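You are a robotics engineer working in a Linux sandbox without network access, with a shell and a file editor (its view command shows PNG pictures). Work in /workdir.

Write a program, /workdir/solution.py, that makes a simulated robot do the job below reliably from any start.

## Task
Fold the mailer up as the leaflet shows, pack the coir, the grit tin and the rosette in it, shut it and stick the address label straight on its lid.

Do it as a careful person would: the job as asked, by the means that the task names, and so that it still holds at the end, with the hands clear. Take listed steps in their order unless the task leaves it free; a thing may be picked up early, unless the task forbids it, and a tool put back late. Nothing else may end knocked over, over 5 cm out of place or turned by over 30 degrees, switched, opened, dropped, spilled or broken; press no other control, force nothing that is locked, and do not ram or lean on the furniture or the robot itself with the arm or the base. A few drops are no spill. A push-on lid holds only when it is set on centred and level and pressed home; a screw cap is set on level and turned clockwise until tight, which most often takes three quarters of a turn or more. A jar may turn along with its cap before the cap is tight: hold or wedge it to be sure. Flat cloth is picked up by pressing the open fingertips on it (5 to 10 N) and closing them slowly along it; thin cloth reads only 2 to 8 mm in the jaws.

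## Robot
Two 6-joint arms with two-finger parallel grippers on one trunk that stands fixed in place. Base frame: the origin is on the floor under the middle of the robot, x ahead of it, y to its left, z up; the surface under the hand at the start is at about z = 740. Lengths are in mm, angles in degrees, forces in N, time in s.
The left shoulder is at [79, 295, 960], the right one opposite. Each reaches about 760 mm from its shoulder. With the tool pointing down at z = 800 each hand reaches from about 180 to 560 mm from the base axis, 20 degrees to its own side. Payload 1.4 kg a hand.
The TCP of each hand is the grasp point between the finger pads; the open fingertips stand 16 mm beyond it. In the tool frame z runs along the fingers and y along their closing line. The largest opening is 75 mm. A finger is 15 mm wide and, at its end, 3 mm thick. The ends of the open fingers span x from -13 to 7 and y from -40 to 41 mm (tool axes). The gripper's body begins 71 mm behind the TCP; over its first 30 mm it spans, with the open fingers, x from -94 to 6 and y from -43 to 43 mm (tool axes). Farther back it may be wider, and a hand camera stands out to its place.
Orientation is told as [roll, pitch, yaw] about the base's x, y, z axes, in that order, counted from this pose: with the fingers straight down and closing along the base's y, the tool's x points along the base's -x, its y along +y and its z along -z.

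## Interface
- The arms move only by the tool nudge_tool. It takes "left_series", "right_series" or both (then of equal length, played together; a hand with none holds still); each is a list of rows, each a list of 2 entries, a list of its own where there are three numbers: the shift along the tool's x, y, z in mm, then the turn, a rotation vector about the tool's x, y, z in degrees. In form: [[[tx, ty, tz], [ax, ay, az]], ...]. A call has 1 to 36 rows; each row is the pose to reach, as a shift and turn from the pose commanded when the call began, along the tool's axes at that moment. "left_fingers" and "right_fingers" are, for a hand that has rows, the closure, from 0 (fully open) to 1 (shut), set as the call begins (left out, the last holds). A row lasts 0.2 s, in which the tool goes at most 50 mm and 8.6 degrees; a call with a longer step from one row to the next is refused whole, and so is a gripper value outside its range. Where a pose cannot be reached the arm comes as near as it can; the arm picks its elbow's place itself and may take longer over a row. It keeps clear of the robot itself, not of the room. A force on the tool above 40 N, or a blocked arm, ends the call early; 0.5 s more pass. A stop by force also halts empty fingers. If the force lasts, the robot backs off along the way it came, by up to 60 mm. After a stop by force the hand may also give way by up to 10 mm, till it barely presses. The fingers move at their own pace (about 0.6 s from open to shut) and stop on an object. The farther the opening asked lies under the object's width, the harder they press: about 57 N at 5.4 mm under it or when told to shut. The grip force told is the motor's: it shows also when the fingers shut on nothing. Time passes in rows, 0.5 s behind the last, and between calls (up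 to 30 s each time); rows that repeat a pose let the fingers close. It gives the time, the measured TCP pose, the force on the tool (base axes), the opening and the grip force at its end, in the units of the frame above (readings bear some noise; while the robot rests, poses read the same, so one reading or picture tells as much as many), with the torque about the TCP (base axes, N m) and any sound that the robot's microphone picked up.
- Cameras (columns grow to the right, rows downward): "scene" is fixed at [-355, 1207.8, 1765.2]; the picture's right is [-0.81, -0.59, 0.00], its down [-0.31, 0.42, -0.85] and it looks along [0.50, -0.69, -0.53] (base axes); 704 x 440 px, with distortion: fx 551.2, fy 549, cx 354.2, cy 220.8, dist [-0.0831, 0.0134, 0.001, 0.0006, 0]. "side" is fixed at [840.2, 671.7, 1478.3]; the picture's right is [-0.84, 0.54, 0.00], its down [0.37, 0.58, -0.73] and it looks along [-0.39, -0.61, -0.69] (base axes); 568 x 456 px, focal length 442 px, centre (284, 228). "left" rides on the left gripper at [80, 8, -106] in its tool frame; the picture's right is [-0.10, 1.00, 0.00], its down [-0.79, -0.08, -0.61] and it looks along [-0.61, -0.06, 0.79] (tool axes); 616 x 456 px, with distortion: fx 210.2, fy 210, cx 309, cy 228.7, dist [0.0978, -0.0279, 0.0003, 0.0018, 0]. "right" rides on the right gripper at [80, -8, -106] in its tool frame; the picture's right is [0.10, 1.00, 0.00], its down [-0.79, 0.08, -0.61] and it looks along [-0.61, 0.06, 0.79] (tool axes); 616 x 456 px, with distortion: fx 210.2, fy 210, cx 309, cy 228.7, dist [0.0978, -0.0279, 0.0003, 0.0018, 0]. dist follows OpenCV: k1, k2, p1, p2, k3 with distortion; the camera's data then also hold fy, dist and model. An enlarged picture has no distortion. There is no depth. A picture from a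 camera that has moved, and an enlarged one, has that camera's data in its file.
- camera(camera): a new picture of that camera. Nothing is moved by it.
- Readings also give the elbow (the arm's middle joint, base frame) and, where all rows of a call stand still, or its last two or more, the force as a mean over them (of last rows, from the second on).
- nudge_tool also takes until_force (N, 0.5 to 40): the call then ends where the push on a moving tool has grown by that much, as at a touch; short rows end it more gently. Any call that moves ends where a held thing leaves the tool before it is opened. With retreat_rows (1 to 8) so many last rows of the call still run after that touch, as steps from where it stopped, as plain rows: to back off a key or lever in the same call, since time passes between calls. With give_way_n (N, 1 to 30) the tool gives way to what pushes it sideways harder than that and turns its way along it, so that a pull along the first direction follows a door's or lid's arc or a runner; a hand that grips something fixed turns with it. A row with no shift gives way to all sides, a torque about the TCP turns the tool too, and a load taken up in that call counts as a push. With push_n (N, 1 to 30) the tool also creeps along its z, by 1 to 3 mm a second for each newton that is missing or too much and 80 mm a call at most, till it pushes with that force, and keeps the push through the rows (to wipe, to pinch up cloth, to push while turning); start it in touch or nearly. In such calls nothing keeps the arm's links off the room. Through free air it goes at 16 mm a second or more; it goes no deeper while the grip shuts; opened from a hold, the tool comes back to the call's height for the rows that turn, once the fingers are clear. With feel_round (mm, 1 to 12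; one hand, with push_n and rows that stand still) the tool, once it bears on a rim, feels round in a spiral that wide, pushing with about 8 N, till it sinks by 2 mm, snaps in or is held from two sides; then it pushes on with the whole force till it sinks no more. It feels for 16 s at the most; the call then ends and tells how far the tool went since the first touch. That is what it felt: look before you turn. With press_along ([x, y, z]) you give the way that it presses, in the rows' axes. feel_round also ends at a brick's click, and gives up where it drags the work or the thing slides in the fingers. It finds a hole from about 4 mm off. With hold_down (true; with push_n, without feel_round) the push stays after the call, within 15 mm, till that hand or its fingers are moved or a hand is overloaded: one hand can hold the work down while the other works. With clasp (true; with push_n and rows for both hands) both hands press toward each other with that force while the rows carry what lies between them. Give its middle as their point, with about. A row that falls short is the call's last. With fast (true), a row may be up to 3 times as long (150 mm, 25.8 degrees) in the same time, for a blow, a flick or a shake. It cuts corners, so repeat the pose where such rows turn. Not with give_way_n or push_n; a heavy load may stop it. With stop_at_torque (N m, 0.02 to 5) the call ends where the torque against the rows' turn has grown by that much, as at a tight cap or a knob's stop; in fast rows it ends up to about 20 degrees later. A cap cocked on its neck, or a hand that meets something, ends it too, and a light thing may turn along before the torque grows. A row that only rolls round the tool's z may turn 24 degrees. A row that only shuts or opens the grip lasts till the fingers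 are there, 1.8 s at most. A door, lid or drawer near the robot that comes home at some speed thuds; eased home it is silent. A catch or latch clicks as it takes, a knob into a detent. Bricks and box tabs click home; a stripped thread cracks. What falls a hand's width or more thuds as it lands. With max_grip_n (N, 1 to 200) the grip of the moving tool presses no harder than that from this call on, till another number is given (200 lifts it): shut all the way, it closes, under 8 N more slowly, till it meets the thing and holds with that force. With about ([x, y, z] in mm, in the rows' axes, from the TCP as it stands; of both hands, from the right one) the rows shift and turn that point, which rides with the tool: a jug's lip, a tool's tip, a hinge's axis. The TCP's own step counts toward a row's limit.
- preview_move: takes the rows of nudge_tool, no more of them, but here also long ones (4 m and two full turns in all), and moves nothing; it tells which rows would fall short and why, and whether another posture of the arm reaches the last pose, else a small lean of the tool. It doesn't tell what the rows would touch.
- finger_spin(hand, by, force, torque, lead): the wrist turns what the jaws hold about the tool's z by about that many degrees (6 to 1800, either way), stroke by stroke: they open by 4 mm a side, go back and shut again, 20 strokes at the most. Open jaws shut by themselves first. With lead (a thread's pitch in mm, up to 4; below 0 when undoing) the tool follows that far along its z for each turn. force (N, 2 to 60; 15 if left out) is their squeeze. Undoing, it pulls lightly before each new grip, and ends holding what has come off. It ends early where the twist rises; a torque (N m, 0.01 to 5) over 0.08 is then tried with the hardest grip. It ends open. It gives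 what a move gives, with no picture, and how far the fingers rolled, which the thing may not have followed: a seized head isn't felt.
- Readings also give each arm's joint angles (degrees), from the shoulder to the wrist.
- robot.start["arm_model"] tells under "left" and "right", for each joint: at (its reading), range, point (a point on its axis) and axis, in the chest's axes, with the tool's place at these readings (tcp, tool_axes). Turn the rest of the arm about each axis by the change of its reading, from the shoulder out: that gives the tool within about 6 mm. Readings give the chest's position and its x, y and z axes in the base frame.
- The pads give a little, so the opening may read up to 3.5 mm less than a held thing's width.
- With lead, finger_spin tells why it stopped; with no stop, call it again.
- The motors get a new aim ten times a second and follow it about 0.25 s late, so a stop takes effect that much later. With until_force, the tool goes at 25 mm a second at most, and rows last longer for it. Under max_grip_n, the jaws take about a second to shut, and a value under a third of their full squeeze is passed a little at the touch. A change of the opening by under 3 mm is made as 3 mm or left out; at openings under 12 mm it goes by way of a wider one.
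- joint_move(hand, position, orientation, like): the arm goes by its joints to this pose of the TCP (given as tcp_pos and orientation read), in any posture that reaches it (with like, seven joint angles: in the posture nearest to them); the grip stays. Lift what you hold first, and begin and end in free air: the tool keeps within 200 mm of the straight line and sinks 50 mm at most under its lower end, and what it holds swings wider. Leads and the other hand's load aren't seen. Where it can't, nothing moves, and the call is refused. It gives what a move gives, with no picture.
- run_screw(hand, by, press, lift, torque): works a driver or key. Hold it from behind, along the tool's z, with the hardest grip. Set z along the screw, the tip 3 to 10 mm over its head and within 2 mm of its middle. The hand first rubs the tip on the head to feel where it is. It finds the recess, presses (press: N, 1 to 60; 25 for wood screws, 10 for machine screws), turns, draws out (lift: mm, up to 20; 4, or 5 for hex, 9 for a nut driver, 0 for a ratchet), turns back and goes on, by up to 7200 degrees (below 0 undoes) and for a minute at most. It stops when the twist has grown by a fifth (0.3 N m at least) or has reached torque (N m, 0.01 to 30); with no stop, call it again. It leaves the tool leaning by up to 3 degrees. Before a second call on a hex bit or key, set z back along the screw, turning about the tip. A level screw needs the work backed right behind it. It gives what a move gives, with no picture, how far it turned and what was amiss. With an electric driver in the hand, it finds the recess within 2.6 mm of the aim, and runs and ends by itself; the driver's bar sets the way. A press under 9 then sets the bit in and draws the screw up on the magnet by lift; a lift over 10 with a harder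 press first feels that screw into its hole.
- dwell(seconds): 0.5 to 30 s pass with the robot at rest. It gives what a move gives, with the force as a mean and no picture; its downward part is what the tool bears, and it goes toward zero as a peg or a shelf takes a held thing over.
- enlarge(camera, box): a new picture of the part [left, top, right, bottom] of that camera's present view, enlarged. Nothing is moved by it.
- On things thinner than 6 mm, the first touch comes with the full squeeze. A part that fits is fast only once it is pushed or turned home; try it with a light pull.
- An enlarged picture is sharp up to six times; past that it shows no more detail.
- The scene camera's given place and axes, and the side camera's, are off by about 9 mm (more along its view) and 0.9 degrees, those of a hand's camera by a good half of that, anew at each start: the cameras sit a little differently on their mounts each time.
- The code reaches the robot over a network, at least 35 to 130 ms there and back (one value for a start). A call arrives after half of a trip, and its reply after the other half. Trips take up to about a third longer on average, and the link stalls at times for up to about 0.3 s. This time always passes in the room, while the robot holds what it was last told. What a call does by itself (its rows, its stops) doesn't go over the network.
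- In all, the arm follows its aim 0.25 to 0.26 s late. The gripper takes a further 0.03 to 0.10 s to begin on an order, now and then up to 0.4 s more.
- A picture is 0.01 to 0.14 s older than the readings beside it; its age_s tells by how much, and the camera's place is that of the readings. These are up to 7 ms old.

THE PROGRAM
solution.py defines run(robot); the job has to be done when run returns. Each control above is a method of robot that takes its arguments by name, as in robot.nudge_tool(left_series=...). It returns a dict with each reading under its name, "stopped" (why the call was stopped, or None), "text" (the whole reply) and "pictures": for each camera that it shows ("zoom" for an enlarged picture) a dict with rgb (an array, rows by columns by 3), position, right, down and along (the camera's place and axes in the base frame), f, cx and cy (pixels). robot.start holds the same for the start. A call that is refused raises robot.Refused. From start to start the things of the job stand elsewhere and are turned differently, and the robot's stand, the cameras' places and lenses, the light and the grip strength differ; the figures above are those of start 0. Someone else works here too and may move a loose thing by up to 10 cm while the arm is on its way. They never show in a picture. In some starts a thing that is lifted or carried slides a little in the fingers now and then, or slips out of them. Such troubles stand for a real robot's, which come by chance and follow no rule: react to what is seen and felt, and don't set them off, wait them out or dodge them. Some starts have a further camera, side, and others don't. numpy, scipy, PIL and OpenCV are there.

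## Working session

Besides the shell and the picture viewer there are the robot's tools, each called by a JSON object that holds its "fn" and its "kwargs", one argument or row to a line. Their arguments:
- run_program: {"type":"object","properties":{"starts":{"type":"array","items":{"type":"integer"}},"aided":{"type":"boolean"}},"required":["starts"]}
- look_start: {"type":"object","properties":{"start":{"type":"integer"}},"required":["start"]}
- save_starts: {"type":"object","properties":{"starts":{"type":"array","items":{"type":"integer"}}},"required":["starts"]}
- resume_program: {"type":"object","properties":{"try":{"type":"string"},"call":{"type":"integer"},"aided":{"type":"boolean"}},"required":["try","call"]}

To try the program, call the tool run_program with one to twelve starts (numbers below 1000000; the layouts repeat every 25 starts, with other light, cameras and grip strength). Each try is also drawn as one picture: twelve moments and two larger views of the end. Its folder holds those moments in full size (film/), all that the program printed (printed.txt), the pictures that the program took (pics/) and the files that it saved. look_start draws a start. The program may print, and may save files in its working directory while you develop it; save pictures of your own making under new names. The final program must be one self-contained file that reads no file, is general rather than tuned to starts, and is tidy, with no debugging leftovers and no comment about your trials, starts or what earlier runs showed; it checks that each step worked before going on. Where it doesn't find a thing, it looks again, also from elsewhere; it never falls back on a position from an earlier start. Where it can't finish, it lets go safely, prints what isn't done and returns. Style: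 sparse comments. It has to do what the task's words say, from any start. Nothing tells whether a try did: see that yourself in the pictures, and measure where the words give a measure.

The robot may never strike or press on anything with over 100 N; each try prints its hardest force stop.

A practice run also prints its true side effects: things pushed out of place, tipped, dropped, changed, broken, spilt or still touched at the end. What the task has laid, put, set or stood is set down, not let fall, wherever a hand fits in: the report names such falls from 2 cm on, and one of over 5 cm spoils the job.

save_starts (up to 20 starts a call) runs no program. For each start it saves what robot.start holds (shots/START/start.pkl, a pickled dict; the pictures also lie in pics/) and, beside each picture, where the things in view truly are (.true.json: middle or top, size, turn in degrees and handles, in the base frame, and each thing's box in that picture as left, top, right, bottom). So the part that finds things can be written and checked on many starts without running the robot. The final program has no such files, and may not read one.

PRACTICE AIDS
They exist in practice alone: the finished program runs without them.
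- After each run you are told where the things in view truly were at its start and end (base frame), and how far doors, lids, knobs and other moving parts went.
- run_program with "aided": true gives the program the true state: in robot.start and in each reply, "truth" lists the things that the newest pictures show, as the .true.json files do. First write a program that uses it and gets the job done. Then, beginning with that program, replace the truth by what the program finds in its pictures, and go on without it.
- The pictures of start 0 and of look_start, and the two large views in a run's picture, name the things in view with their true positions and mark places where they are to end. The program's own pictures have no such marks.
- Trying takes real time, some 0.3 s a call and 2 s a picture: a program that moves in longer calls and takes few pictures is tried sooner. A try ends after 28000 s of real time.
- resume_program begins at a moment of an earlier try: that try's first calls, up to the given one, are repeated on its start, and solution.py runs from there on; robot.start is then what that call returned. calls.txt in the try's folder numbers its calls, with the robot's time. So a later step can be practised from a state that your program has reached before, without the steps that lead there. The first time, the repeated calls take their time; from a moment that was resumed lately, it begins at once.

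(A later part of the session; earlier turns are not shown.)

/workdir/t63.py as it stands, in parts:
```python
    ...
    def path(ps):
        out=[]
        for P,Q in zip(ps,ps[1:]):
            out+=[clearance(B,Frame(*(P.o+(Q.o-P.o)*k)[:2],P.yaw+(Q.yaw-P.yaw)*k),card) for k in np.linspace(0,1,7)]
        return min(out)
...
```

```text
truly, at the start (base frame, mm): mailer middle [304.0, 53.0, 741.0], turned -106.0 degrees; coir middle [231.0, 365.0, 760.0], turned 97.0 degrees; mailer inside top [308.0, 52.0, 743.0], turned -106.0 degrees; grit tin middle [315.0, 376.0, 760.0], turned 97.0 degrees; rosette middle [398.0, 384.0, 766.0], turned 97.0 degrees; address label middle [375.0, -330.0, 815.0], turned -64.0 degrees; mailer front wall middle [210.0, 81.0, 741.0], turned to 0.0 degrees (shut 90.0, open 0.0); mailer right outer wall middle [265.0, -79.0, 741.0], turned to 0.0 degrees (shut 90.0, open 0.0); mailer right front ear middle [174.0, -43.0, 741.0], turned to -0.0 degrees (shut 90.0, open 0.0); mailer back wall middle [399.0, 25.0, 741.0], turned to -0.0 degrees (shut 90.0, open 0.0); mailer right wall top middle [254.0, -115.0, 741.0], turned to 0.0 degrees (shut 90.0, open 0.0); mailer right back ear middle [361.0, -98.0, 741.0], turned to 0.0 degrees (shut 90.0, open 0.0); mailer right inner wall middle [244.0, -151.0, 741.0], turned to 0.0 degrees (shut 90.0, open 0.0); mailer left outer wall middle [343.0, 186.0, 741.0], turned to 0.0 degrees (shut 90.0, open 0.0); mailer left front ear middle [247.0, 204.0, 741.0], turned to -0.0 degrees (shut 90.0, open 0.0); mailer left back ear middle [434.0, 149.0, 741.0], turned to 0.0 degrees (shut 90.0, open 0.0)
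truly, at the end (base frame, mm): mailer middle [387.0, 53.0, 741.0], turned -91.0 degrees; coir middle [231.0, 365.0, 760.0], turned 97.0 degrees; mailer inside top [391.0, 53.0, 743.0], turned -91.0 degrees; grit tin middle [315.0, 376.0, 760.0], turned 97.0 degrees; rosette middle [398.0, 384.0, 766.0], turned 97.0 degrees; address label middle [375.0, -330.0, 815.0], turned -64.0 degrees; mailer right lid wing middle [453.0, -63.0, 874.0], turned to 25.5 degrees (shut 90.0, open 0.0); mailer right front ear middle [324.0, -49.0, 785.0], turned to 84.3 degrees (shut 90.0, open 0.0); mailer right back ear middle [425.0, -46.0, 777.0], turned to 93.9 degrees (shut 90.0, open 0.0); mailer lid middle [466.0, 52.0, 872.0], turned to -1.9 degrees (shut 90.0, open 0.0); mailer right inner wall middle [386.0, -81.0, 752.0], turned to 61.4 degrees (shut 90.0, open 0.0); mailer right outer wall middle [386.0, -85.0, 748.0], turned to 10.0 degrees (shut 90.0, open 0.0); mailer right wall top middle [385.0, -116.0, 756.0], turned to 120.2 degrees (shut 90.0, open 0.0); mailer tuck flap middle [478.0, 52.0, 965.0], turned to -1.0 degrees (shut 90.0, open 0.0); mailer front wall middle [302.0, 54.0, 769.0], turned to 52.0 degrees (shut 90.0, open 0.0); mailer back wall middle [455.0, 52.0, 776.0], turned to 84.6 degrees (shut 90.0, open 0.0)
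truly, parts that move: mailer front wall turns from 90 (shut) to 0 (open) degrees: 0 at the start, 0 to 90.9 on the way, 52 at the end; mailer right outer wall turns from 90 (shut) to 0 (open) degrees: 0 at the start, -4.2 to 90.3 on the way, 10 at the end; mailer right front ear turns from 90 (shut) to 0 (open) degrees: -0 at the start, -1.3 to 162.4 on the way, 84.3 at the end; mailer back wall turns from 90 (shut) to 0 (open) degrees: -0 at the start, -0.1 to 162.6 on the way, 84.6 at the end; mailer right wall top turns from 90 (shut) to 0 (open) degrees: 0 at the start, 0 to 157.6 on the way, 120.2 at the end; mailer right back ear turns from 90 (shut) to 0 (open) degrees: 0 at the start, -78.6 to 168.3 on the way, 93.9 at the end; mailer right inner wall turns from 90 (shut) to 0 (open) degrees: 0 at the start, 0 to 81.3 on the way, 61.4 at the end; mailer left outer wall turns from 90 (shut) to 0 (open) degrees: 0 at the start, -0.1 to 21.5 on the way, 6.8 at the end
the front wall, the ears and the first side wall: the mailer is not to be seen as it should be
the front wall, the ears and the first side wall: the mailer is not to be seen as it should be
the second side wall: the side wall was missed
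the second side wall: the side wall was missed
the second side wall: the side wall was missed
not done: the second side wall; setting the box down; packing; shutting the box; sticking the label on; pressing the label down

start 1019: the program ran to its end; ended at 1007 s after 579 calls; force stops 1, the hardest at 41 N; side effects: none; picture: runs/184_start1019/film.png
truly, at the start (base frame, mm): mailer middle [361.0, 15.0, 741.0], turned -60.0 degrees; coir middle [369.0, 307.0, 760.0], turned 98.0 degrees; mailer inside top [364.0, 17.0, 743.0], turned -60.0 degrees; grit tin middle [453.0, 318.0, 760.0], turned 98.0 degrees; rosette middle [536.0, 328.0, 766.0], turned 98.0 degrees; address label middle [445.0, -405.0, 815.0], turned -126.0 degrees; mailer front wall middle [275.0, -33.0, 741.0], turned to 0.0 degrees (shut 90.0, open 0.0); mailer right front ear middle [340.0, -145.0, 741.0], turned to -0.0 degrees (shut 90.0, open 0.0); mailer left front ear middle [213.0, 79.0, 741.0], turned to -0.0 degrees (shut 90.0, open 0.0); mailer right outer wall middle [429.0, -105.0, 741.0], turned to 0.0 degrees (shut 90.0, open 0.0); mailer right wall top middle [448.0, -138.0, 741.0], turned to 0.0 degrees (shut 90.0, open 0.0); mailer left outer wall middle [293.0, 135.0, 741.0], turned to 0.0 degrees (shut 90.0, open 0.0); mailer back wall middle [447.0, 64.0, 741.0], turned to -0.0 degrees (shut 90.0, open 0.0); mailer right inner wall middle [466.0, -170.0, 741.0], turned to 0.0 degrees (shut 90.0, open 0.0); mailer left wall top middle [274.0, 168.0, 741.0], turned to 0.0 degrees (shut 90.0, open 0.0); mailer right back ear middle [509.0, -49.0, 741.0], turned to 0.0 degrees (shut 90.0, open 0.0)
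truly, at the end (base frame, mm): mailer middle [411.0, 121.0, 741.0], turned -89.0 degrees; grit tin middle [408.0, 137.0, 754.0], turned 52.0 degrees; rosette middle [408.0, 183.0, 760.0], turned 104.0 degrees; address label middle [414.0, 123.0, 810.0], turned -89.0 degrees; mailer right wall top middle [413.0, 21.0, 811.0], turned to 84.0 degrees (shut 90.0, open 0.0); mailer left wall top middle [409.0, 221.0, 811.0], turned to 76.3 degrees (shut 90.0, open 0.0); mailer right front ear middle [378.0, 20.0, 775.0], turned to 89.6 degrees (shut 90.0, open 0.0); mailer left front ear middle [374.0, 220.0, 775.0], turned to 89.6 degrees (shut 90.0, open 0.0); mailer right outer wall middle [413.0, 17.0, 776.0], turned to 89.6 degrees (shut 90.0, open 0.0); mailer right lid wing middle [414.0, 28.0, 782.0], turned to 89.2 degrees (shut 90.0, open 0.0); mailer left outer wall middle [409.0, 224.0, 776.0], turned to 89.8 degrees (shut 90.0, open 0.0); mailer right inner wall middle [413.0, 24.0, 777.0], turned to 95.4 degrees (shut 90.0, open 0.0); mailer left lid wing middle [410.0, 213.0, 782.0], turned to 89.2 degrees (shut 90.0, open 0.0); mailer left inner wall middle [409.0, 217.0, 778.0], turned to 103.0 degrees (shut 90.0, open 0.0); goods board middle [453.0, 319.0, 744.0], turned 97.0 degrees; mailer right back ear middle [448.0, 21.0, 774.0], turned to 89.6 degrees (shut 90.0, open 0.0)
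truly, parts that move: mailer front wall turns from 90 (shut) to 0 (open) degrees: 0 at the start, 0 to 94.7 on the way, 89.3 at the end; mailer right front ear turns from 90 (shut) to 0 (open) degrees: -0 at the start, -0 to 172 on the way, 89.6 at the end; mailer left front ear turns from 90 (shut) to 0 (open) degrees: -0 at the start, -0 to 163.1 on the way, 89.6 at the end; mailer right outer wall turns from 90 (shut) to 0 (open) degrees: 0 at the start, -1.7 to 90.4 on the way, 89.6 at the end; mailer right wall top turns from 90 (shut) to 0 (open) degrees: 0 at the start, -8.5 to 98.6 on the way, 84 at the end; mailer left outer wall turns from 90 (shut) to 0 (open) degrees: 0 at the start, 0 to 90.4 on the way, 89.8 at the end; mailer back wall turns from 90 (shut) to 0 (open) degrees: -0 at the start, -0.1 to 162.9 on the way, 91 at the end; mailer right inner wall turns from 90 (shut) to 0 (open) degrees: 0 at the start, -8.5 to 109.6 on the way, 95.4 at the end

start 1020: the program ran to its end; ended at 989 s after 570 calls; force stops 0; side effects: none; picture: runs/184_start1020/film.png
truly, at the start (base frame, mm): mailer middle [431.0, -41.0, 741.0], turned -102.0 degrees; coir middle [515.0, 445.0, 760.0], turned -12.0 degrees; mailer inside top [435.0, -42.0, 743.0], turned -102.0 degrees; grit tin middle [498.0, 362.0, 760.0], turned -12.0 degrees; rosette middle [479.0, 281.0, 766.0], turned -12.0 degrees; address label middle [507.0, -331.0, 815.0], turned -118.0 degrees; mailer right inner wall middle [388.0, -250.0, 741.0], turned to 0.0 degrees (shut 90.0, open 0.0); label feeder middle [539.0, -348.0, 777.0], turned -118.0 degrees; mailer right wall top middle [395.0, -213.0, 741.0], turned to 0.0 degrees (shut 90.0, open 0.0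); goods board middle [498.0, 362.0, 744.0], turned -12.0 degrees; mailer right outer wall middle [403.0, -176.0, 741.0], turned to 0.0 degrees (shut 90.0, open 0.0); mailer right front ear middle [310.0, -147.0, 741.0], turned to -0.0 degrees (shut 90.0, open 0.0); mailer right back ear middle [500.0, -187.0, 741.0], turned to 0.0 degrees (shut 90.0, open 0.0)
truly, at the end (base frame, mm): mailer middle [418.0, 5.0, 741.0], turned -64.0 degrees; coir middle [439.0, -43.0, 754.0], turned -64.0 degrees; mailer inside top [422.0, 7.0, 743.0], turned -64.0 degrees; grit tin middle [416.0, 12.0, 754.0], turned -46.0 degrees; rosette middle [392.0, 57.0, 760.0], turned -15.0 degrees; address label middle [419.0, 7.0, 810.0], turned -63.0 degrees; mailer left wall top middle [374.0, 95.0, 811.0], turned to 76.0 degrees (shut 90.0, open 0.0); mailer right wall top middle [463.0, -85.0, 811.0], turned to 82.9 degrees (shut 90.0, open 0.0); mailer right front ear middle [431.0, -101.0, 775.0], turned to 89.6 degrees (shut 90.0, open 0.0); mailer left outer wall middle [372.0, 98.0, 776.0], turned to 89.8 degrees (shut 90.0, open 0.0); mailer left lid wing middle [378.0, 88.0, 782.0], turned to 89.2 degrees (shut 90.0, open 0.0); mailer left inner wall middle [376.0, 91.0, 778.0], turned to 103.2 degrees (shut 90.0, open 0.0); mailer left front ear middle [342.0, 79.0, 775.0], turned to 89.6 degrees (shut 90.0, open 0.0); mailer left back ear middle [405.0, 110.0, 774.0], turned to 89.6 degrees (shut 90.0, open 0.0); mailer right outer wall middle [464.0, -88.0, 776.0], turned to 89.6 degrees (shut 90.0, open 0.0); mailer right lid wing middle [460.0, -78.0, 782.0], turned to 89.2 degrees (shut 90.0, open 0.0)
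truly, parts that move: mailer right inner wall turns from 90 (shut) to 0 (open) degrees: 0 at the start, -0.1 to 109 on the way, 96.5 at the end; mailer right wall top turns from 90 (shut) to 0 (open) degrees: 0 at the start, 0 to 98.2 on the way, 82.9 at the end; mailer right outer wall turns from 90 (shut) to 0 (open) degrees: 0 at the start, -0.2 to 90.4 on the way, 89.6 at the end; mailer right front ear turns from 90 (shut) to 0 (open) degrees: -0 at the start, -0 to 172 on the way, 89.6 at the end; mailer right back ear turns from 90 (shut) to 0 (open) degrees: 0 at the start, -77.6 to 172 on the way, 89.6 at the end; mailer left front ear turns from 90 (shut) to 0 (open) degrees: -0 at the start, -1.4 to 167 on the way, 89.6 at the end; mailer left inner wall turns from 90 (shut) to 0 (open) degrees: 0 at the start, -0.1 to 110.3 on the way, 103.2 at the end; mailer left wall top turns from 90 (shut) to 0 (open) degrees: 0 at the start, 0 to 79.8 on the way, 76 at the end

start 1029: the program ran to its end; ended at 971 s after 570 calls; force stops 1, the hardest at 42 N; side effects: none; picture: runs/184_start1029/film.png
truly, at the start (base frame, mm): mailer middle [327.0, 143.0, 741.0], turned -83.0 degrees; coir middle [260.0, 475.0, 760.0], turned 78.0 degrees; mailer inside top [331.0, 144.0, 743.0], turned -83.0 degrees; grit tin middle [343.0, 457.0, 760.0], turned 78.0 degrees; rosette middle [424.0, 438.0, 766.0], turned 78.0 degrees; address label middle [394.0, -254.0, 815.0], turned -61.0 degrees; mailer right front ear middle [247.0, 3.0, 741.0], turned to -0.0 degrees (shut 90.0, open 0.0); mailer front wall middle [230.0, 130.0, 741.0], turned to 0.0 degrees (shut 90.0, open 0.0); mailer right outer wall middle [345.0, 6.0, 741.0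], turned to 0.0 degrees (shut 90.0, open 0.0); mailer right wall top middle [350.0, -31.0, 741.0], turned to 0.0 degrees (shut 90.0, open 0.0); mailer right inner wall middle [355.0, -68.0, 741.0], turned to 0.0 degrees (shut 90.0, open 0.0); mailer right back ear middle [440.0, 28.0, 741.0], turned to 0.0 degrees (shut 90.0, open 0.0); mailer left wall top middle [304.0, 317.0, 741.0], turned to 0.0 degrees (shut 90.0, open 0.0); mailer left outer wall middle [309.0, 280.0, 741.0], turned to 0.0 degrees (shut 90.0, open 0.0); mailer back wall middle [425.0, 156.0, 741.0], turned to -0.0 degrees (shut 90.0, open 0.0); mailer left front ear middle [214.0, 258.0, 741.0], turned to -0.0 degrees (shut 90.0, open 0.0)
truly, at the end (base frame, mm): mailer middle [411.0, -11.0, 741.0], turned -67.0 degrees; coir middle [424.0, -58.0, 754.0], turned -66.0 degrees; mailer inside top [414.0, -9.0, 743.0], turned -67.0 degrees; grit tin middle [402.0, -4.0, 754.0], turned 58.0 degrees; rosette middle [378.0, 43.0, 760.0], turned 74.0 degrees; address label middle [408.0, -10.0, 810.0], turned -66.0 degrees; label feeder middle [428.0, -244.0, 777.0], turned -65.0 degrees; mailer left wall top middle [371.0, 81.0, 811.0], turned to 81.2 degrees (shut 90.0, open 0.0); mailer right wall top middle [451.0, -102.0, 811.0], turned to 85.7 degrees (shut 90.0, open 0.0); mailer right front ear middle [418.0, -117.0, 775.0], turned to 89.6 degrees (shut 90.0, open 0.0); mailer left outer wall middle [369.0, 84.0, 776.0], turned to 89.7 degrees (shut 90.0, open 0.0); mailer left lid wing middle [374.0, 74.0, 782.0], turned to 89.2 degrees (shut 90.0, open 0.0); mailer left front ear middle [338.0, 67.0, 775.0], turned to 89.6 degrees (shut 90.0, open 0.0); mailer left inner wall middle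 [372.0, 78.0, 778.0], turned to 98.1 degrees (shut 90.0, open 0.0); mailer left back ear middle [402.0, 95.0, 774.0], turned to 89.6 degrees (shut 90.0, open 0.0); mailer right outer wall middle [452.0, -106.0, 776.0], turned to 89.6 degrees (shut 90.0, open 0.0)
truly, parts that move: mailer right front ear turns from 90 (shut) to 0 (open) degrees: -0 at the start, -0 to 172 on the way, 89.6 at the end; mailer front wall turns from 90 (shut) to 0 (open) degrees: 0 at the start, 0 to 91.1 on the way, 89.3 at the end; mailer right outer wall turns from 90 (shut) to 0 (open) degrees: 0 at the start, -0.9 to 90.5 on the way, 89.6 at the end; mailer right wall top turns from 90 (shut) to 0 (open) degrees: 0 at the start, 0 to 90.3 on the way, 85.7 at the end; mailer right inner wall turns from 90 (shut) to 0 (open) degrees: 0 at the start, 0 to 110.5 on the way, 93.7 at the end; mailer right back ear turns from 90 (shut) to 0 (open) degrees: 0 at the start, -78.4 to 172 on the way, 89.6 at the end; mailer left wall top turns from 90 (shut) to 0 (open) degrees: 0 at the start, -12.6 to 98.2 on the way, 81.2 at the end; mailer left outer wall turns from 90 (shut) to 0 (open) degrees: 0 at the start, 0 to 90.4 on the way, 89.7 at the end

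start 1034: the program ran to its end; ended at 1040 s after 627 calls; force stops 2, the hardest at 42 N; side effects: none; picture: runs/184_start1034/film.png
truly, at the start (base frame, mm): mailer middle [307.0, 79.0, 741.0], turned -104.0 degrees; coir middle [228.0, 423.0, 760.0], turned 115.0 degrees; mailer inside top [311.0, 78.0, 743.0], turned -104.0 degrees; grit tin middle [305.0, 459.0, 760.0], turned 115.0 degrees; rosette middle [381.0, 494.0, 766.0], turned 115.0 degrees; address label middle [387.0, -243.0, 815.0], turned -76.0 degrees; goods board middle [305.0, 459.0, 744.0], turned 115.0 degrees; mailer front wall middle [212.0, 103.0, 741.0], turned to 0.0 degrees (shut 90.0, open 0.0); mailer right outer wall middle [273.0, -55.0, 741.0], turned to 0.0 degrees (shut 90.0, open 0.0); mailer right front ear middle [181.0, -22.0, 741.0], turned to -0.0 degrees (shut 90.0, open 0.0); mailer back wall middle [403.0, 55.0, 741.0], turned to -0.0 degrees (shut 90.0, open 0.0); mailer left inner wall middle [359.0, 286.0, 741.0], turned to 0.0 degrees (shut 90.0, open 0.0); mailer right wall top middle [264.0, -91.0, 741.0], turned to 0.0 degrees (shut 90.0, open 0.0); mailer right back ear middle [370.0, -70.0, 741.0], turned to 0.0 degrees (shut 90.0, open 0.0); mailer left wall top middle [350.0, 249.0, 741.0], turned to 0.0 degrees (shut 90.0, open 0.0); mailer right inner wall middle [255.0, -128.0, 741.0], turned to 0.0 degrees (shut 90.0, open 0.0)
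truly, at the end (base frame, mm): mailer middle [419.0, 10.0, 741.0], turned -83.0 degrees; coir middle [426.0, -38.0, 754.0], turned 97.0 degrees; mailer inside top [423.0, 10.0, 743.0], turned -83.0 degrees; grit tin middle [419.0, 27.0, 754.0], turned 77.0 degrees; rosette middle [411.0, 77.0, 760.0], turned -61.0 degrees; address label middle [419.0, 12.0, 810.0], turned -84.0 degrees; label feeder middle [423.0, -238.0, 777.0], turned -78.0 degrees; mailer left wall top middle [407.0, 110.0, 811.0], turned to 84.0 degrees (shut 90.0, open 0.0); mailer right wall top middle [430.0, -89.0, 811.0], turned to 79.9 degrees (shut 90.0, open 0.0); mailer left front ear middle [372.0, 105.0, 775.0], turned to 89.6 degrees (shut 90.0, open 0.0); mailer left outer wall middle [406.0, 113.0, 776.0], turned to 89.6 degrees (shut 90.0, open 0.0); mailer right outer wall middle [431.0, -93.0, 776.0], turned to 89.7 degrees (shut 90.0, open 0.0); mailer left lid wing middle [408.0, 102.0, 782.0], turned to 89.2 degrees (shut 90.0, open 0.0); mailer left inner wall middle [407.0, 106.0, 777.0], turned to 95.4 degrees (shut 90.0, open 0.0); mailer right lid wing middle [430.0, -82.0, 782.0], turned to 89.2 degrees (shut 90.0, open 0.0); mailer right inner wall middle [430.0, -86.0, 778.0], turned to 99.4 degrees (shut 90.0, open 0.0)
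truly, parts that move: mailer front wall turns from 90 (shut) to 0 (open) degrees: 0 at the start, 0 to 90 on the way, 89.4 at the end; mailer right outer wall turns from 90 (shut) to 0 (open) degrees: 0 at the start, -0.6 to 90.4 on the way, 89.7 at the end; mailer right front ear turns from 90 (shut) to 0 (open) degrees: -0 at the start, -1.4 to 169.5 on the way, 89.6 at the end; mailer back wall turns from 90 (shut) to 0 (open) degrees: -0 at the start, -0.1 to 163.3 on the way, 91 at the end; mailer left inner wall turns from 90 (shut) to 0 (open) degrees: 0 at the start, 0 to 106.6 on the way, 95.4 at the end; mailer right wall top turns from 90 (shut) to 0 (open) degrees: 0 at the start, 0 to 90.8 on the way, 79.9 at the end; mailer right back ear turns from 90 (shut) to 0 (open) degrees: 0 at the start, -78.8 to 172 on the way, 89.6 at the end; mailer left wall top turns from 90 (shut) to 0 (open) degrees: 0 at the start, 0 to 98.6 on the way, 84 at the end

start 1036: the program ran to its end; ended at 1160 s after 676 calls; force stops 1, the hardest at 42 N; side effects: none; picture: runs/184_start1036/film.png
truly, at the start (base frame, mm): mailer middle [296.0, 68.0, 741.0], turned -123.0 degrees; coir middle [444.0, 429.0, 760.0], turned -90.0 degrees; mailer inside top [299.0, 66.0, 743.0], turned -123.0 degrees; grit tin middle [359.0, 429.0, 760.0], turned -90.0 degrees; rosette middle [275.0, 430.0, 766.0], turned -90.0 degrees; address label middle [365.0, -290.0, 815.0], turned -79.0 degrees; goods board middle [359.0, 429.0, 744.0], turned -90.0 degrees; mailer front wall middle [213.0, 121.0, 741.0], turned to 0.0 degrees (shut 90.0, open 0.0); mailer right outer wall middle [221.0, -48.0, 741.0], turned to 0.0 degrees (shut 90.0, open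 0.0); mailer back wall middle [379.0, 15.0, 741.0], turned to -0.0 degrees (shut 90.0, open 0.0); mailer right front ear middle [144.0, 12.0, 741.0], turned to -0.0 degrees (shut 90.0, open 0.0); mailer right wall top middle [201.0, -80.0, 741.0], turned to 0.0 degrees (shut 90.0, open 0.0); mailer right back ear middle [308.0, -93.0, 741.0], turned to 0.0 degrees (shut 90.0, open 0.0); mailer left inner wall middle [410.0, 248.0, 741.0], turned to 0.0 degrees (shut 90.0, open 0.0); mailer left outer wall middle [370.0, 185.0, 741.0], turned to 0.0 degrees (shut 90.0, open 0.0); mailer left front ear middle [283.0, 229.0, 741.0], turned to -0.0 degrees (shut 90.0, open 0.0)
truly, at the end (base frame, mm): mailer middle [407.0, 3.0, 741.0], turned -88.0 degrees; coir middle [401.0, -42.0, 754.0], turned 92.0 degrees; grit tin middle [403.0, 20.0, 754.0], turned -132.0 degrees; rosette middle [400.0, 67.0, 760.0], turned -117.0 degrees; address label middle [406.0, 2.0, 810.0], turned -89.0 degrees; label feeder middle [402.0, -283.0, 777.0], turned -79.0 degrees; mailer right wall top middle [410.0, -97.0, 811.0], turned to 81.8 degrees (shut 90.0, open 0.0); mailer left wall top middle [404.0, 103.0, 811.0], turned to 89.2 degrees (shut 90.0, open 0.0); mailer left front ear middle [368.0, 102.0, 775.0], turned to 89.6 degrees (shut 90.0, open 0.0); mailer right outer wall middle [410.0, -101.0, 776.0], turned to 89.7 degrees (shut 90.0, open 0.0); mailer left outer wall middle [404.0, 106.0, 776.0], turned to 89.6 degrees (shut 90.0, open 0.0); mailer right lid wing middle [410.0, -89.0, 782.0], turned to 89.2 degrees (shut 90.0, open 0.0); mailer right inner wall middle [409.0, -93.0, 777.0], turned to 97.5 degrees (shut 90.0, open 0.0); mailer left lid wing middle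 [405.0, 95.0, 782.0], turned to 89.2 degrees (shut 90.0, open 0.0); mailer left inner wall middle [404.0, 99.0, 777.0], turned to 90.2 degrees (shut 90.0, open 0.0); mailer left back ear middle [438.0, 104.0, 774.0], turned to 89.6 degrees (shut 90.0, open 0.0)
truly, parts that move: mailer front wall turns from 90 (shut) to 0 (open) degrees: 0 at the start, 0 to 104.2 on the way, 89.3 at the end; mailer right outer wall turns from 90 (shut) to 0 (open) degrees: 0 at the start, -0.1 to 90.4 on the way, 89.7 at the end; mailer back wall turns from 90 (shut) to 0 (open) degrees: -0 at the start, -0.1 to 162.7 on the way, 91 at the end; mailer right front ear turns from 90 (shut) to 0 (open) degrees: -0 at the start, -0.7 to 162.9 on the way, 89.6 at the end; mailer right wall top turns from 90 (shut) to 0 (open) degrees: 0 at the start, -1.3 to 99.2 on the way, 81.8 at the end; mailer right back ear turns from 90 (shut) to 0 (open) degrees: 0 at the start, -78.6 to 172 on the way, 89.6 at the end; mailer left inner wall turns from 90 (shut) to 0 (open) degrees: 0 at the start, -0.1 to 109.9 on the way, 90.2 at the end; mailer left outer wall turns from 90 (shut) to 0 (open) degrees: 0 at the start, 0 to 90.4 on the way, 89.6 at the end
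```

```bash
cd /workdir; cat m3.py; cat rp.py; head -c 1500 runs/184_start1017/calls.txt; for r in 1016 1017 1018; do ls runs/184_start$r/pics | wc -l; done
```

```text
import sys,glob,cv2,numpy as np
ims=[]
for n in sys.argv[1:]:
    r,k=n.split(':')
    f=glob.glob(f'runs/{r if "_" in r else "183_start"+r}/pics/{k}*.png')[0]
    im=cv2.resize(cv2.imread(f),(616,456)); cv2.putText(im,n,(5,20),0,.6,(0,255,255),2); ims.append(im)
while len(ims)%3: ims.append(ims[0]*0)
cv2.imwrite('v/a.png',np.vstack([np.hstack(ims[i:i+3]) for i in range(0,len(ims),3)]))
import sys,glob,json,pickle,os
from job import *
def load(f):
    p=json.load(open(f[:-4]+'.json')); p['rgb']=cv2.imread(f)[...,::-1].copy(); return p
S0={L:((326.4,224.0,987.4),(-0.2,-0.3,-0.5)),R:((269.4,-58.0,956.1),(-0.1,-0.6,0.5))}
MOUNT={}
for h in SG:
    c=Cam(load(f'start0/pics/000_{h}.png')); T=Rotation.from_euler('xyz',S0[h][1],degrees=True).as_matrix()@DOWN
    MOUNT[h]=T.T@(c.o-vec(*S0[h][0])),T.T@c.R
def shot(run,k):
    f=glob.glob(f'runs/{run}/pics/{k:03d}_*t.png')[0]; h=L if 'left' in f else R; pic=load(f); c=Cam(pic)
    T=c.R@MOUNT[h][1].T; p=c.o-T@MOUNT[h][0]; q=ik(h,p,T)[0]
    r={h+'_tcp_pos':p,h+'_orientation':Rotation.from_matrix(T@DOWN).as_euler('xyz',degrees=True),h+'_joint angles':np.insert(q,2,0)}
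    return Shot(h,pic,r)
def calib(run):
    fn=f'runs/{run}/cal.pkl'
    if os.path.exists(fn): return pickle.load(open(fn,'rb'))
    ks=sorted(int(os.path.basename(f)[:3]) for f in glob.glob(f'runs/{run}/pics/*t.png'))[2:]
    err={h:np.zeros(18) for h in SG}; tips=[t for k in ks[:2] for t in tip_sight(shot(run,k),75)]
    cams=[shot(run,k).view(err) for k in ks[2:4]]
    found=[(fit(cam,guess,about(guess,cam.o,8,2)),guess) for cam in cams for guess in blank_guesses(cam)]
    blank=max(found,key=lambda f:f[0][1])[1]; sights=[]
    for i in range(6):
        for k in ks[4+2*i:6+2*i]:
            s=shot(run,k); tips+=tip_sight(s,0); f=fit_blank(s.view(err),blank)
            if seen(f): sights.append(sight(s,f[0]))
        if sights: err,blank,mis=calibrate(sights,tips,blank)
    print(mis.round(1),blank.o); pickle.dump((err,blank),open(fn,'wb')); return err,blank
def say(box):
    return '%.0f %.0f z%.0f yaw %.1f '%(*box.o[:2],box.o[2]-740,np.degrees(np.arctan2(-box.R[0,1],box.R[1,1])))+' '.join('%s=%.0f'%(n.replace(' ','_'),a) for n,a in box.A.items() if abs(a)>1.5)
def draw(cam,box):
    im=cv2.resize(cam.rgb[...,::-1],None,fx=2,fy=2); X,T=box.edges(cam.o); ok=~box.hidden(cam.o,X)
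    for u,v in zip(cam.px(X[ok]-T[ok]/2),cam.px(X[ok]+T[ok]/2)): cv2.line(im,tuple((u*2+.5).astype(int)),tuple((v*2+.5).astype(int)),(255,255,0),1)
    return im
if __name__=='__main__': calib(sys.argv[1])
1 0.8 s nudge_tool
2 3.3 s nudge_tool
3 3.4 s camera
4 3.5 s camera
5 3.6 s camera
6 3.7 s camera
7 3.8 s camera
8 8.2 s nudge_tool
9 8.3 s camera
10 8.5 s camera
11 12.2 s nudge_tool
12 12.2 s camera
13 12.5 s camera
14 15.5 s nudge_tool
15 15.5 s camera
16 15.8 s camera
17 21.4 s nudge_tool
18 21.5 s camera
19 21.6 s camera
20 26.8 s nudge_tool
21 26.8 s camera
22 27.0 s camera
23 33.4 s nudge_tool
24 34.4 s nudge_tool
25 34.5 s camera
26 34.7 s camera
27 38.7 s nudge_tool
28 38.7 s camera
29 40.5 s nudge_tool
30 40.6 s camera
31 43.9 s nudge_tool
32 44.0 s camera
33 50.9 s nudge_tool
34 50.9 s camera
35 53.2 s nudge_tool
36 54.8 s nudge_tool
37 56.0 s nudge_tool
38 57.5 s nudge_tool
39 58.7 s nudge_tool
40 60.3 s nudge_tool
41 61.5 s nudge_tool
42 62.9 s nudge_tool
43 65.3 s nudge_tool
44 65.4 s camera
45 69.0 s nudge_tool
46 69.0 s camera
47 70.9 s nudge_tool
48 71.9 s nudge_tool
49 72.7 s nudge_tool
50 74.3 s nudge_tool
51 75.5 s nudge_tool
52 77.5 s nudge_tool
53 78.5 s nudge_tool
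54 80.1 s nudge_tool
55 81.1 s nudge_tool
56 82.1 s nudge_tool
57 88.7 s nudge_tool
58 92.6 s nudge_tool
59 93.7 s nudge_tool
60 95.3 s nudge_tool
61 99.4 s nudge_tool
62 99.4 s camera
63 101.4 s nudge_tool
64 102.4 s nudge_tool
65 104.0 s nudge_tool
66 105.0 s nudge_tool
67 106.0 s nudge_tool
68 107.0 s nudge_tool
69 108.8 s nudge_tool
70 110.6 s nudge_tool
71 114.6 s nudge_tool
72 115.6 s nudge_tool
73 117.0 s nudge_tool
74 118.6 s nudge_tool
75 119.7 s nudge_tool
76 121.1 s nudge_tool
77 12292
768
182
```

View /workdir/runs/184_start1017/film.png

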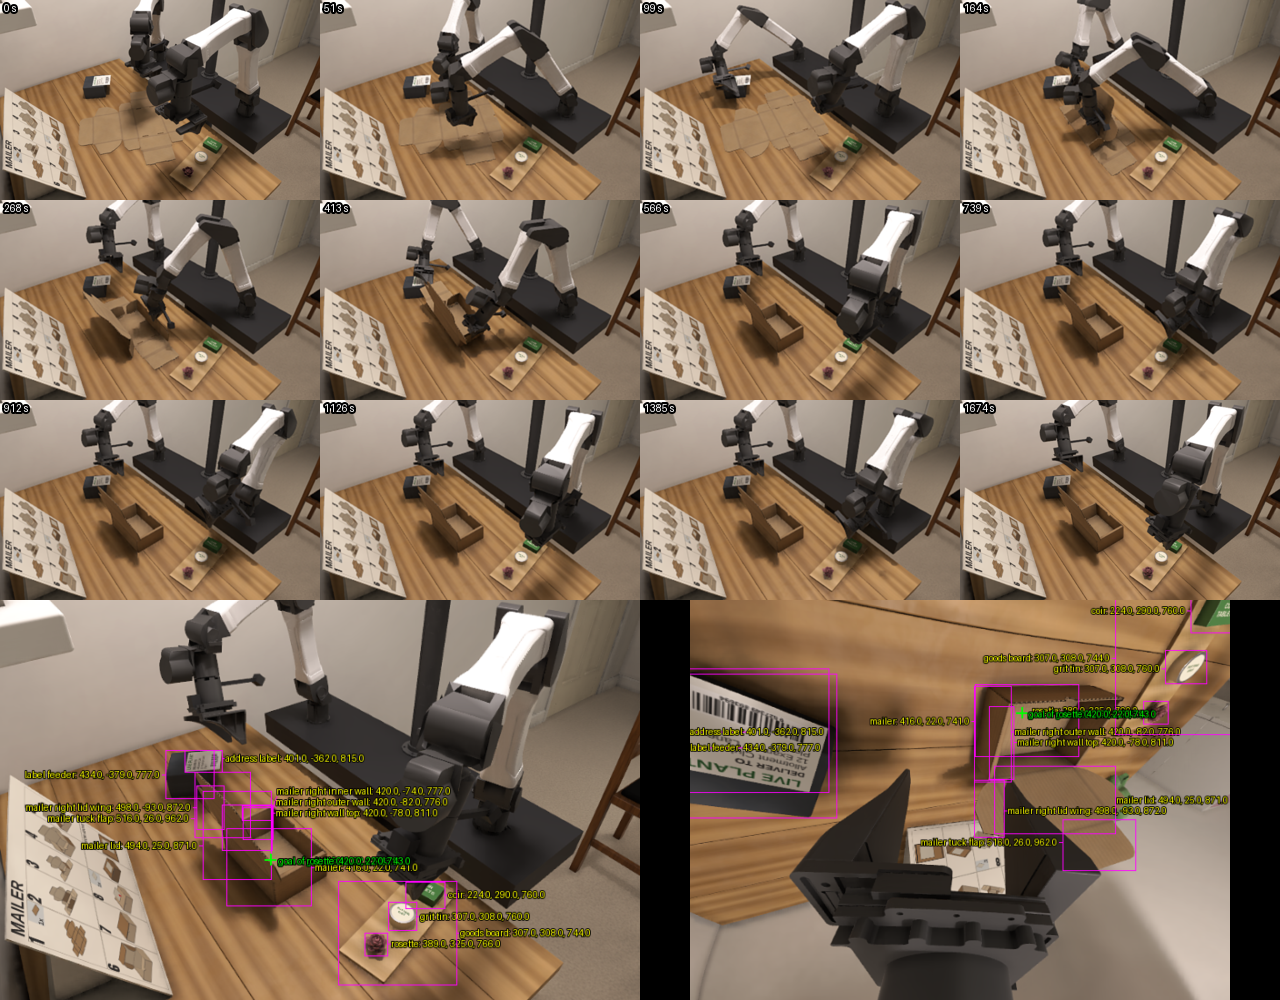

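View /workdir/runs/184_start1018/film.png

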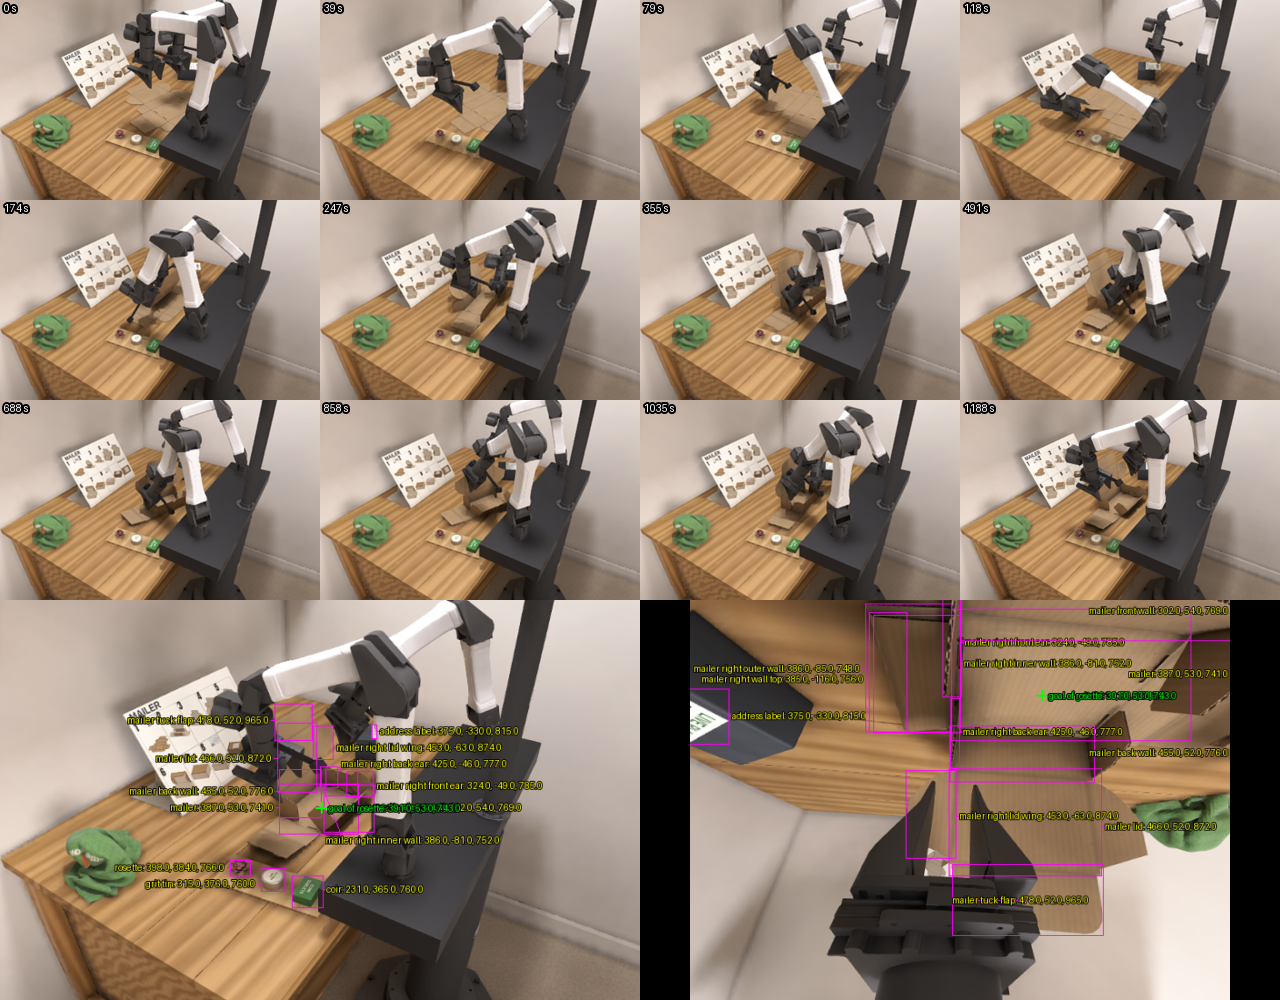

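```bash
cd /workdir && awk '$2>490 && $2<680' runs/184_start1017/calls.txt | awk '{printf "%s:%s:%s ",$1,$2,substr($4,1,3)}'; echo; ls runs/184_start1017/pics | grep png | sed -n 48,80p | tr '\n' ' '; echo; ls runs/184_start1018/pics | grep png | tr '\n' ' '; echo;  ls runs/184_start1016/pics | grep png | tail -75 | tr '\n' ' '
```

```text
273:493.0:nud 274:493.1:cam 275:494.3:nud 276:497.8:nud 277:497.8:cam 278:499.4:nud 279:499.5:cam 280:499.8:pre 281:499.9:pre 282:503.9:nud 283:503.9:cam 284:505.2:nud 285:508.6:nud 286:508.7:cam 287:510.3:nud 288:510.4:cam 289:510.6:pre 290:510.6:pre 291:514.7:nud 292:514.7:cam 293:516.0:nud 294:519.3:nud 295:519.4:cam 296:521.0:nud 297:521.1:cam 298:521.3:pre 299:521.4:pre 300:525.4:nud 301:525.5:cam 302:526.7:nud 303:530.3:nud 304:530.4:cam 305:532.0:nud 306:532.1:cam 307:533.3:nud 308:534.1:nud 309:537.7:nud 310:541.3:nud 311:541.4:cam 312:542.1:cam 313:545.5:nud 314:545.6:cam 315:547.2:nud 316:547.3:cam 317:549.0:nud 318:549.1:cam 319:550.7:nud 320:550.8:cam 321:552.6:nud 322:552.7:cam 323:556.4:nud 324:556.6:pre 325:556.6:pre 326:559.0:nud 327:559.1:cam 328:560.4:nud 329:564.0:nud 330:564.0:cam 331:565.7:nud 332:565.7:cam 333:566.0:pre 334:566.0:pre 335:570.1:nud 336:570.1:cam 337:571.4:nud 338:574.8:nud 339:574.9:cam 340:576.5:nud 341:576.6:cam 342:576.8:pre 343:576.9:pre 344:580.9:nud 345:581.0:cam 346:582.2:nud 347:585.6:nud 348:585.7:cam 349:587.3:nud 350:587.4:cam 351:587.6:pre 352:587.7:pre 353:591.8:nud 354:591.9:cam 355:593.1:nud 356:596.5:nud 357:596.6:cam 358:598.2:nud 359:598.3:cam 360:598.5:pre 361:598.6:pre 362:602.6:nud 363:602.7:cam 364:603.9:nud 365:607.3:nud 366:607.4:cam 367:609.0:nud 368:609.1:cam 369:610.8:nud 370:611.6:nud 371:615.4:nud 372:619.0:nud 373:619.1:cam 374:619.9:cam 375:623.2:nud 376:623.3:cam 377:625.0:nud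 378:625.1:cam 379:626.7:nud 380:626.8:cam 381:628.5:nud 382:628.5:cam 383:630.2:nud 384:630.3:cam 385:634.1:nud 386:634.2:pre 387:634.3:pre 388:636.7:nud 389:636.8:cam 390:638.0:nud 391:641.6:nud 392:641.7:cam 393:643.5:nud 394:643.6:cam 395:643.9:pre 396:643.9:pre 397:648.1:nud 398:648.2:cam 399:649.4:nud 400:652.8:nud 401:652.9:cam 402:654.5:nud 403:654.6:cam 404:654.8:pre 405:654.9:pre 406:658.9:nud 407:659.0:cam 408:660.2:nud 409:663.8:nud 410:663.9:cam 411:665.5:nud 412:665.6:cam 413:665.8:pre 414:665.9:pre 415:669.9:nud 416:670.0:cam 417:671.2:nud 418:674.7:nud 419:674.8:cam 420:676.8:nud 421:676.8:cam 422:677.1:pre 423:677.1:pre 
1055_left.png 1059_left.png 1062_left.png 1064_left.png 1068_left.png 1071_left.png 1073_left.png 1078_left.png 1079_left.png 1081_left.png 1083_left.png 1086_left.png 1088_left.png 1090_left.png 1096_left.png 1099_left.png 109_left.png 1101_left.png 1105_left.png 1108_left.png 1111_left.png 1115_left.png 1118_left.png 1120_left.png 1124_left.png 1127_left.png 1129_left.png 1133_left.png 1136_left.png 1138_left.png 1143_left.png 1144_left.png 1146_left.png 
000_left.png 000_right.png 000_scene.png 000_side.png 003_left.png 004_right.png 005_left.png 006_right.png 007_scene.png 009_left.png 010_right.png 013_left.png 014_right.png 016_left.png 017_right.png 020_left.png 021_right.png 024_left.png 025_right.png 028_left.png 029_right.png 031_left.png 034_left.png 036_left.png 039_left.png 041_left.png 043_left.png 046_left.png 048_right.png 051_left.png 063_left.png 067_left.png 087_left.png 120_right.png 136_right.png 139_right.png 143_right.png 157_left.png 159_left.png 167_left.png 177_left.png 179_left.png 182_left.png 190_left.png 195_left.png 199_left.png 202_left.png 207_left.png 209_left.png 221_right.png 224_right.png 231_right.png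 236_right.png 240_right.png 268_right.png 270_right.png 273_right.png 366_right.png 369_right.png 371_right.png 398_right.png 402_right.png 405_right.png 414_right.png 418_right.png 421_right.png 430_right.png 433_right.png 437_right.png 439_right.png 441_left.png 451_left.png 456_left.png 458_left.png 463_left.png 466_left.png 469_left.png 472_left.png 475_left.png 478_left.png 490_right.png 493_right.png 500_right.png 503_right.png 530_right.png 543_right.png 545_left.png 549_right.png 562_right.png 564_left.png 567_right.png 
448_left.png 449_left.png 452_right.png 459_left.png 462_left.png 464_left.png 473_left.png 485_left.png 491_left.png 498_right.png 500_right.png 508_right.png 522_right.png 524_right.png 532_right.png 536_right.png 539_right.png 544_left.png 546_right.png 554_left.png 557_left.png 560_right.png 561_left.png 565_right.png 566_left.png 579_right.png 583_right.png 589_left.png 600_left.png 602_left.png 612_left.png 615_left.png 624_left.png 629_right.png 635_left.png 645_left.png 648_left.png 658_left.png 660_left.png 669_left.png 675_right.png 696_left.png 701_left.png 704_left.png 729_right.png 751_left.png 752_left.png 760_left.png 761_left.png 768_left.png 769_left.png 776_left.png 777_left.png 782_right.png 784_left.png 786_right.png 809_left.png 810_left.png 817_left.png 818_left.png 825_left.png 826_left.png 833_left.png 834_left.png 839_right.png 842_left.png 844_right.png 865_left.png 866_left.png 873_left.png 874_left.png 881_left.png 882_left.png 890_left.png 891_left.png 
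```

```bash
cd /workdir && ls runs/184_start1017/pics | grep png | sort -n | awk -F_ '$1>290 && $1<360' | tr '\n' ' '; python3 - <<'E'
import glob,os
ks=sorted(int(os.path.basename(f).split('_')[0]) for f in glob.glob('runs/184_start1017/pics/*left.png'))
ks=[k for k in ks if 295<k<345][:9]; print(ks)
os.system('python3 m3.py '+' '.join('184_start1017:%03d_'%k for k in ks))
E
cp v/a.png v/b.png; python3 m3.py 184_start1018:221_ 184_start1018:224_ 184_start1018:231_ 184_start1018:236_ 184_start1018:240_ 184_start1018:268_ 184_start1018:270_ 184_start1018:273_ 184_start1018:366_; awk '$1>195 && $1<380' runs/184_start1018/calls.txt | cut -c1-150 | awk '{$3="";print}' | sed 's/nudge_tool/n/' | tr '\n' ';'
```

```text
301_left.png 306_left.png 310_left.png 312_left.png 316_left.png 319_left.png 321_left.png 325_left.png 328_left.png 331_left.png 335_left.png 338_left.png 340_left.png 344_left.png 347_left.png 349_left.png 355_left.png 356_left.png 358_left.png [301, 306, 310, 312, 316, 319, 321, 325, 328]
196 359.4  camera;197 362.3  n;198 363.9  n;199 369.9  n;200 372.9  n;201 372.9  camera;202 376.0  n;203 378.4  n;204 378.5  camera;205 381.3  n;206 383.2  n;207 383.9  n;208 387.9  n;209 389.3  n;210 391.1  n;211 392.8  n;212 394.8  n;213 396.3  n;214 397.9  n;215 399.7  n;216 401.0  n;217 402.6  n;218 404.4  n;219 405.5  n;220 406.7  n;221 407.6  n;222 408.6  n;223 411.2  n;224 413.5  n;225 414.7  n;226 416.1  n;227 417.4  n;228 419.8  n;229 420.8  n;230 420.8  camera;231 424.7  n;232 424.8  camera;233 428.6  n;234 429.6  n;235 429.6  camera;236 432.5  n;237 434.5  n;238 437.1  n;239 438.8  n;240 440.2  n;241 442.0  n;242 443.6  n;243 445.5  n;244 447.1  n;245 448.6  n;246 450.4  n;247 451.8  n;248 453.4  n;249 455.1  n;250 456.3  n;251 457.5  n;252 458.4  n;253 459.4  n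;254 466.0  n;255 468.2  n;256 470.6  n;257 472.2  n;258 473.2  n;259 474.1  n;260 480.7  n;261 481.7  n;262 483.2  n;263 484.2  n;264 490.8  n;265 493.2  n;266 495.5  n;267 496.6  n;268 497.6  n;269 504.2  n;270 506.5  n;271 508.5  n;272 510.1  n;273 511.1  n;274 512.0  n;275 518.6  n;276 519.5  n;277 521.1  n;278 522.1  n;279 528.7  n;280 531.5  n;281 532.7  n;282 533.9  n;283 534.8  n;284 537.8  n;285 540.2  n;286 542.6  n;287 544.2  n;288 545.1  n;289 546.1  n;290 552.7  n;291 554.7  n;292 556.3  n;293 557.2  n;294 563.8  n;295 566.1  n;296 567.1  n;297 568.6  n;298 569.6  n;299 570.5  n;300 573.5  n;301 575.1  n;302 576.8  n;303 578.6  n;304 579.6  n;305 581.3  n;306 582.3  n;307 586.1  n;308 589.0  n;309 590.1  n;310 591.7  n;311 592.6  n;312 593.6  n;313 596.2  n;314 597.7  n;315 599.5  n;316 601.3  n;317 602.5  n;318 603.6  n;319 605.2  n;320 607.5  n;321 607.6  camera;322 611.2  n;323 612.2  n;324 612.2  camera;325 615.9  n;326 615.9  camera;327 618.8  n;328 620.8  n;329 623.4  n;330 625.1  n;331 626.6  n;332 628.4  n;333 630.0  n;334 632.0  n;335 633.5  n;336 635.1  n;337 636.9  n;338 638.2  n;339 639.8  n;340 640.8  n;341 642.1  n;342 643.3  n;343 644.3  n;344 645.2  n;345 647.8  n;346 650.2  n;347 651.3  n;348 652.5  n;349 653.9  n;350 656.2  n;351 657.2  n;352 657.3  camera;353 688.0  n;354 689.6  n;355 689.6  camera;356 720.5  n;357 722.0  n;358 722.1  camera;359 752.9  n;360 754.5  n;361 755.6  n;362 758.2  n;363 760.0  n;364 761.2  n;365 762.7  n;366 762.8  camera;367 793.5  n;368 795.1  n;369 795.2  camera;370 825.9  n;371 827.5  n;372 827.6  camera;373 858.3  n;374 859.9  n;375 861.4  n;376 863.1  n;377 864.1  n;378 865.3  n;379 866.9  n;
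```

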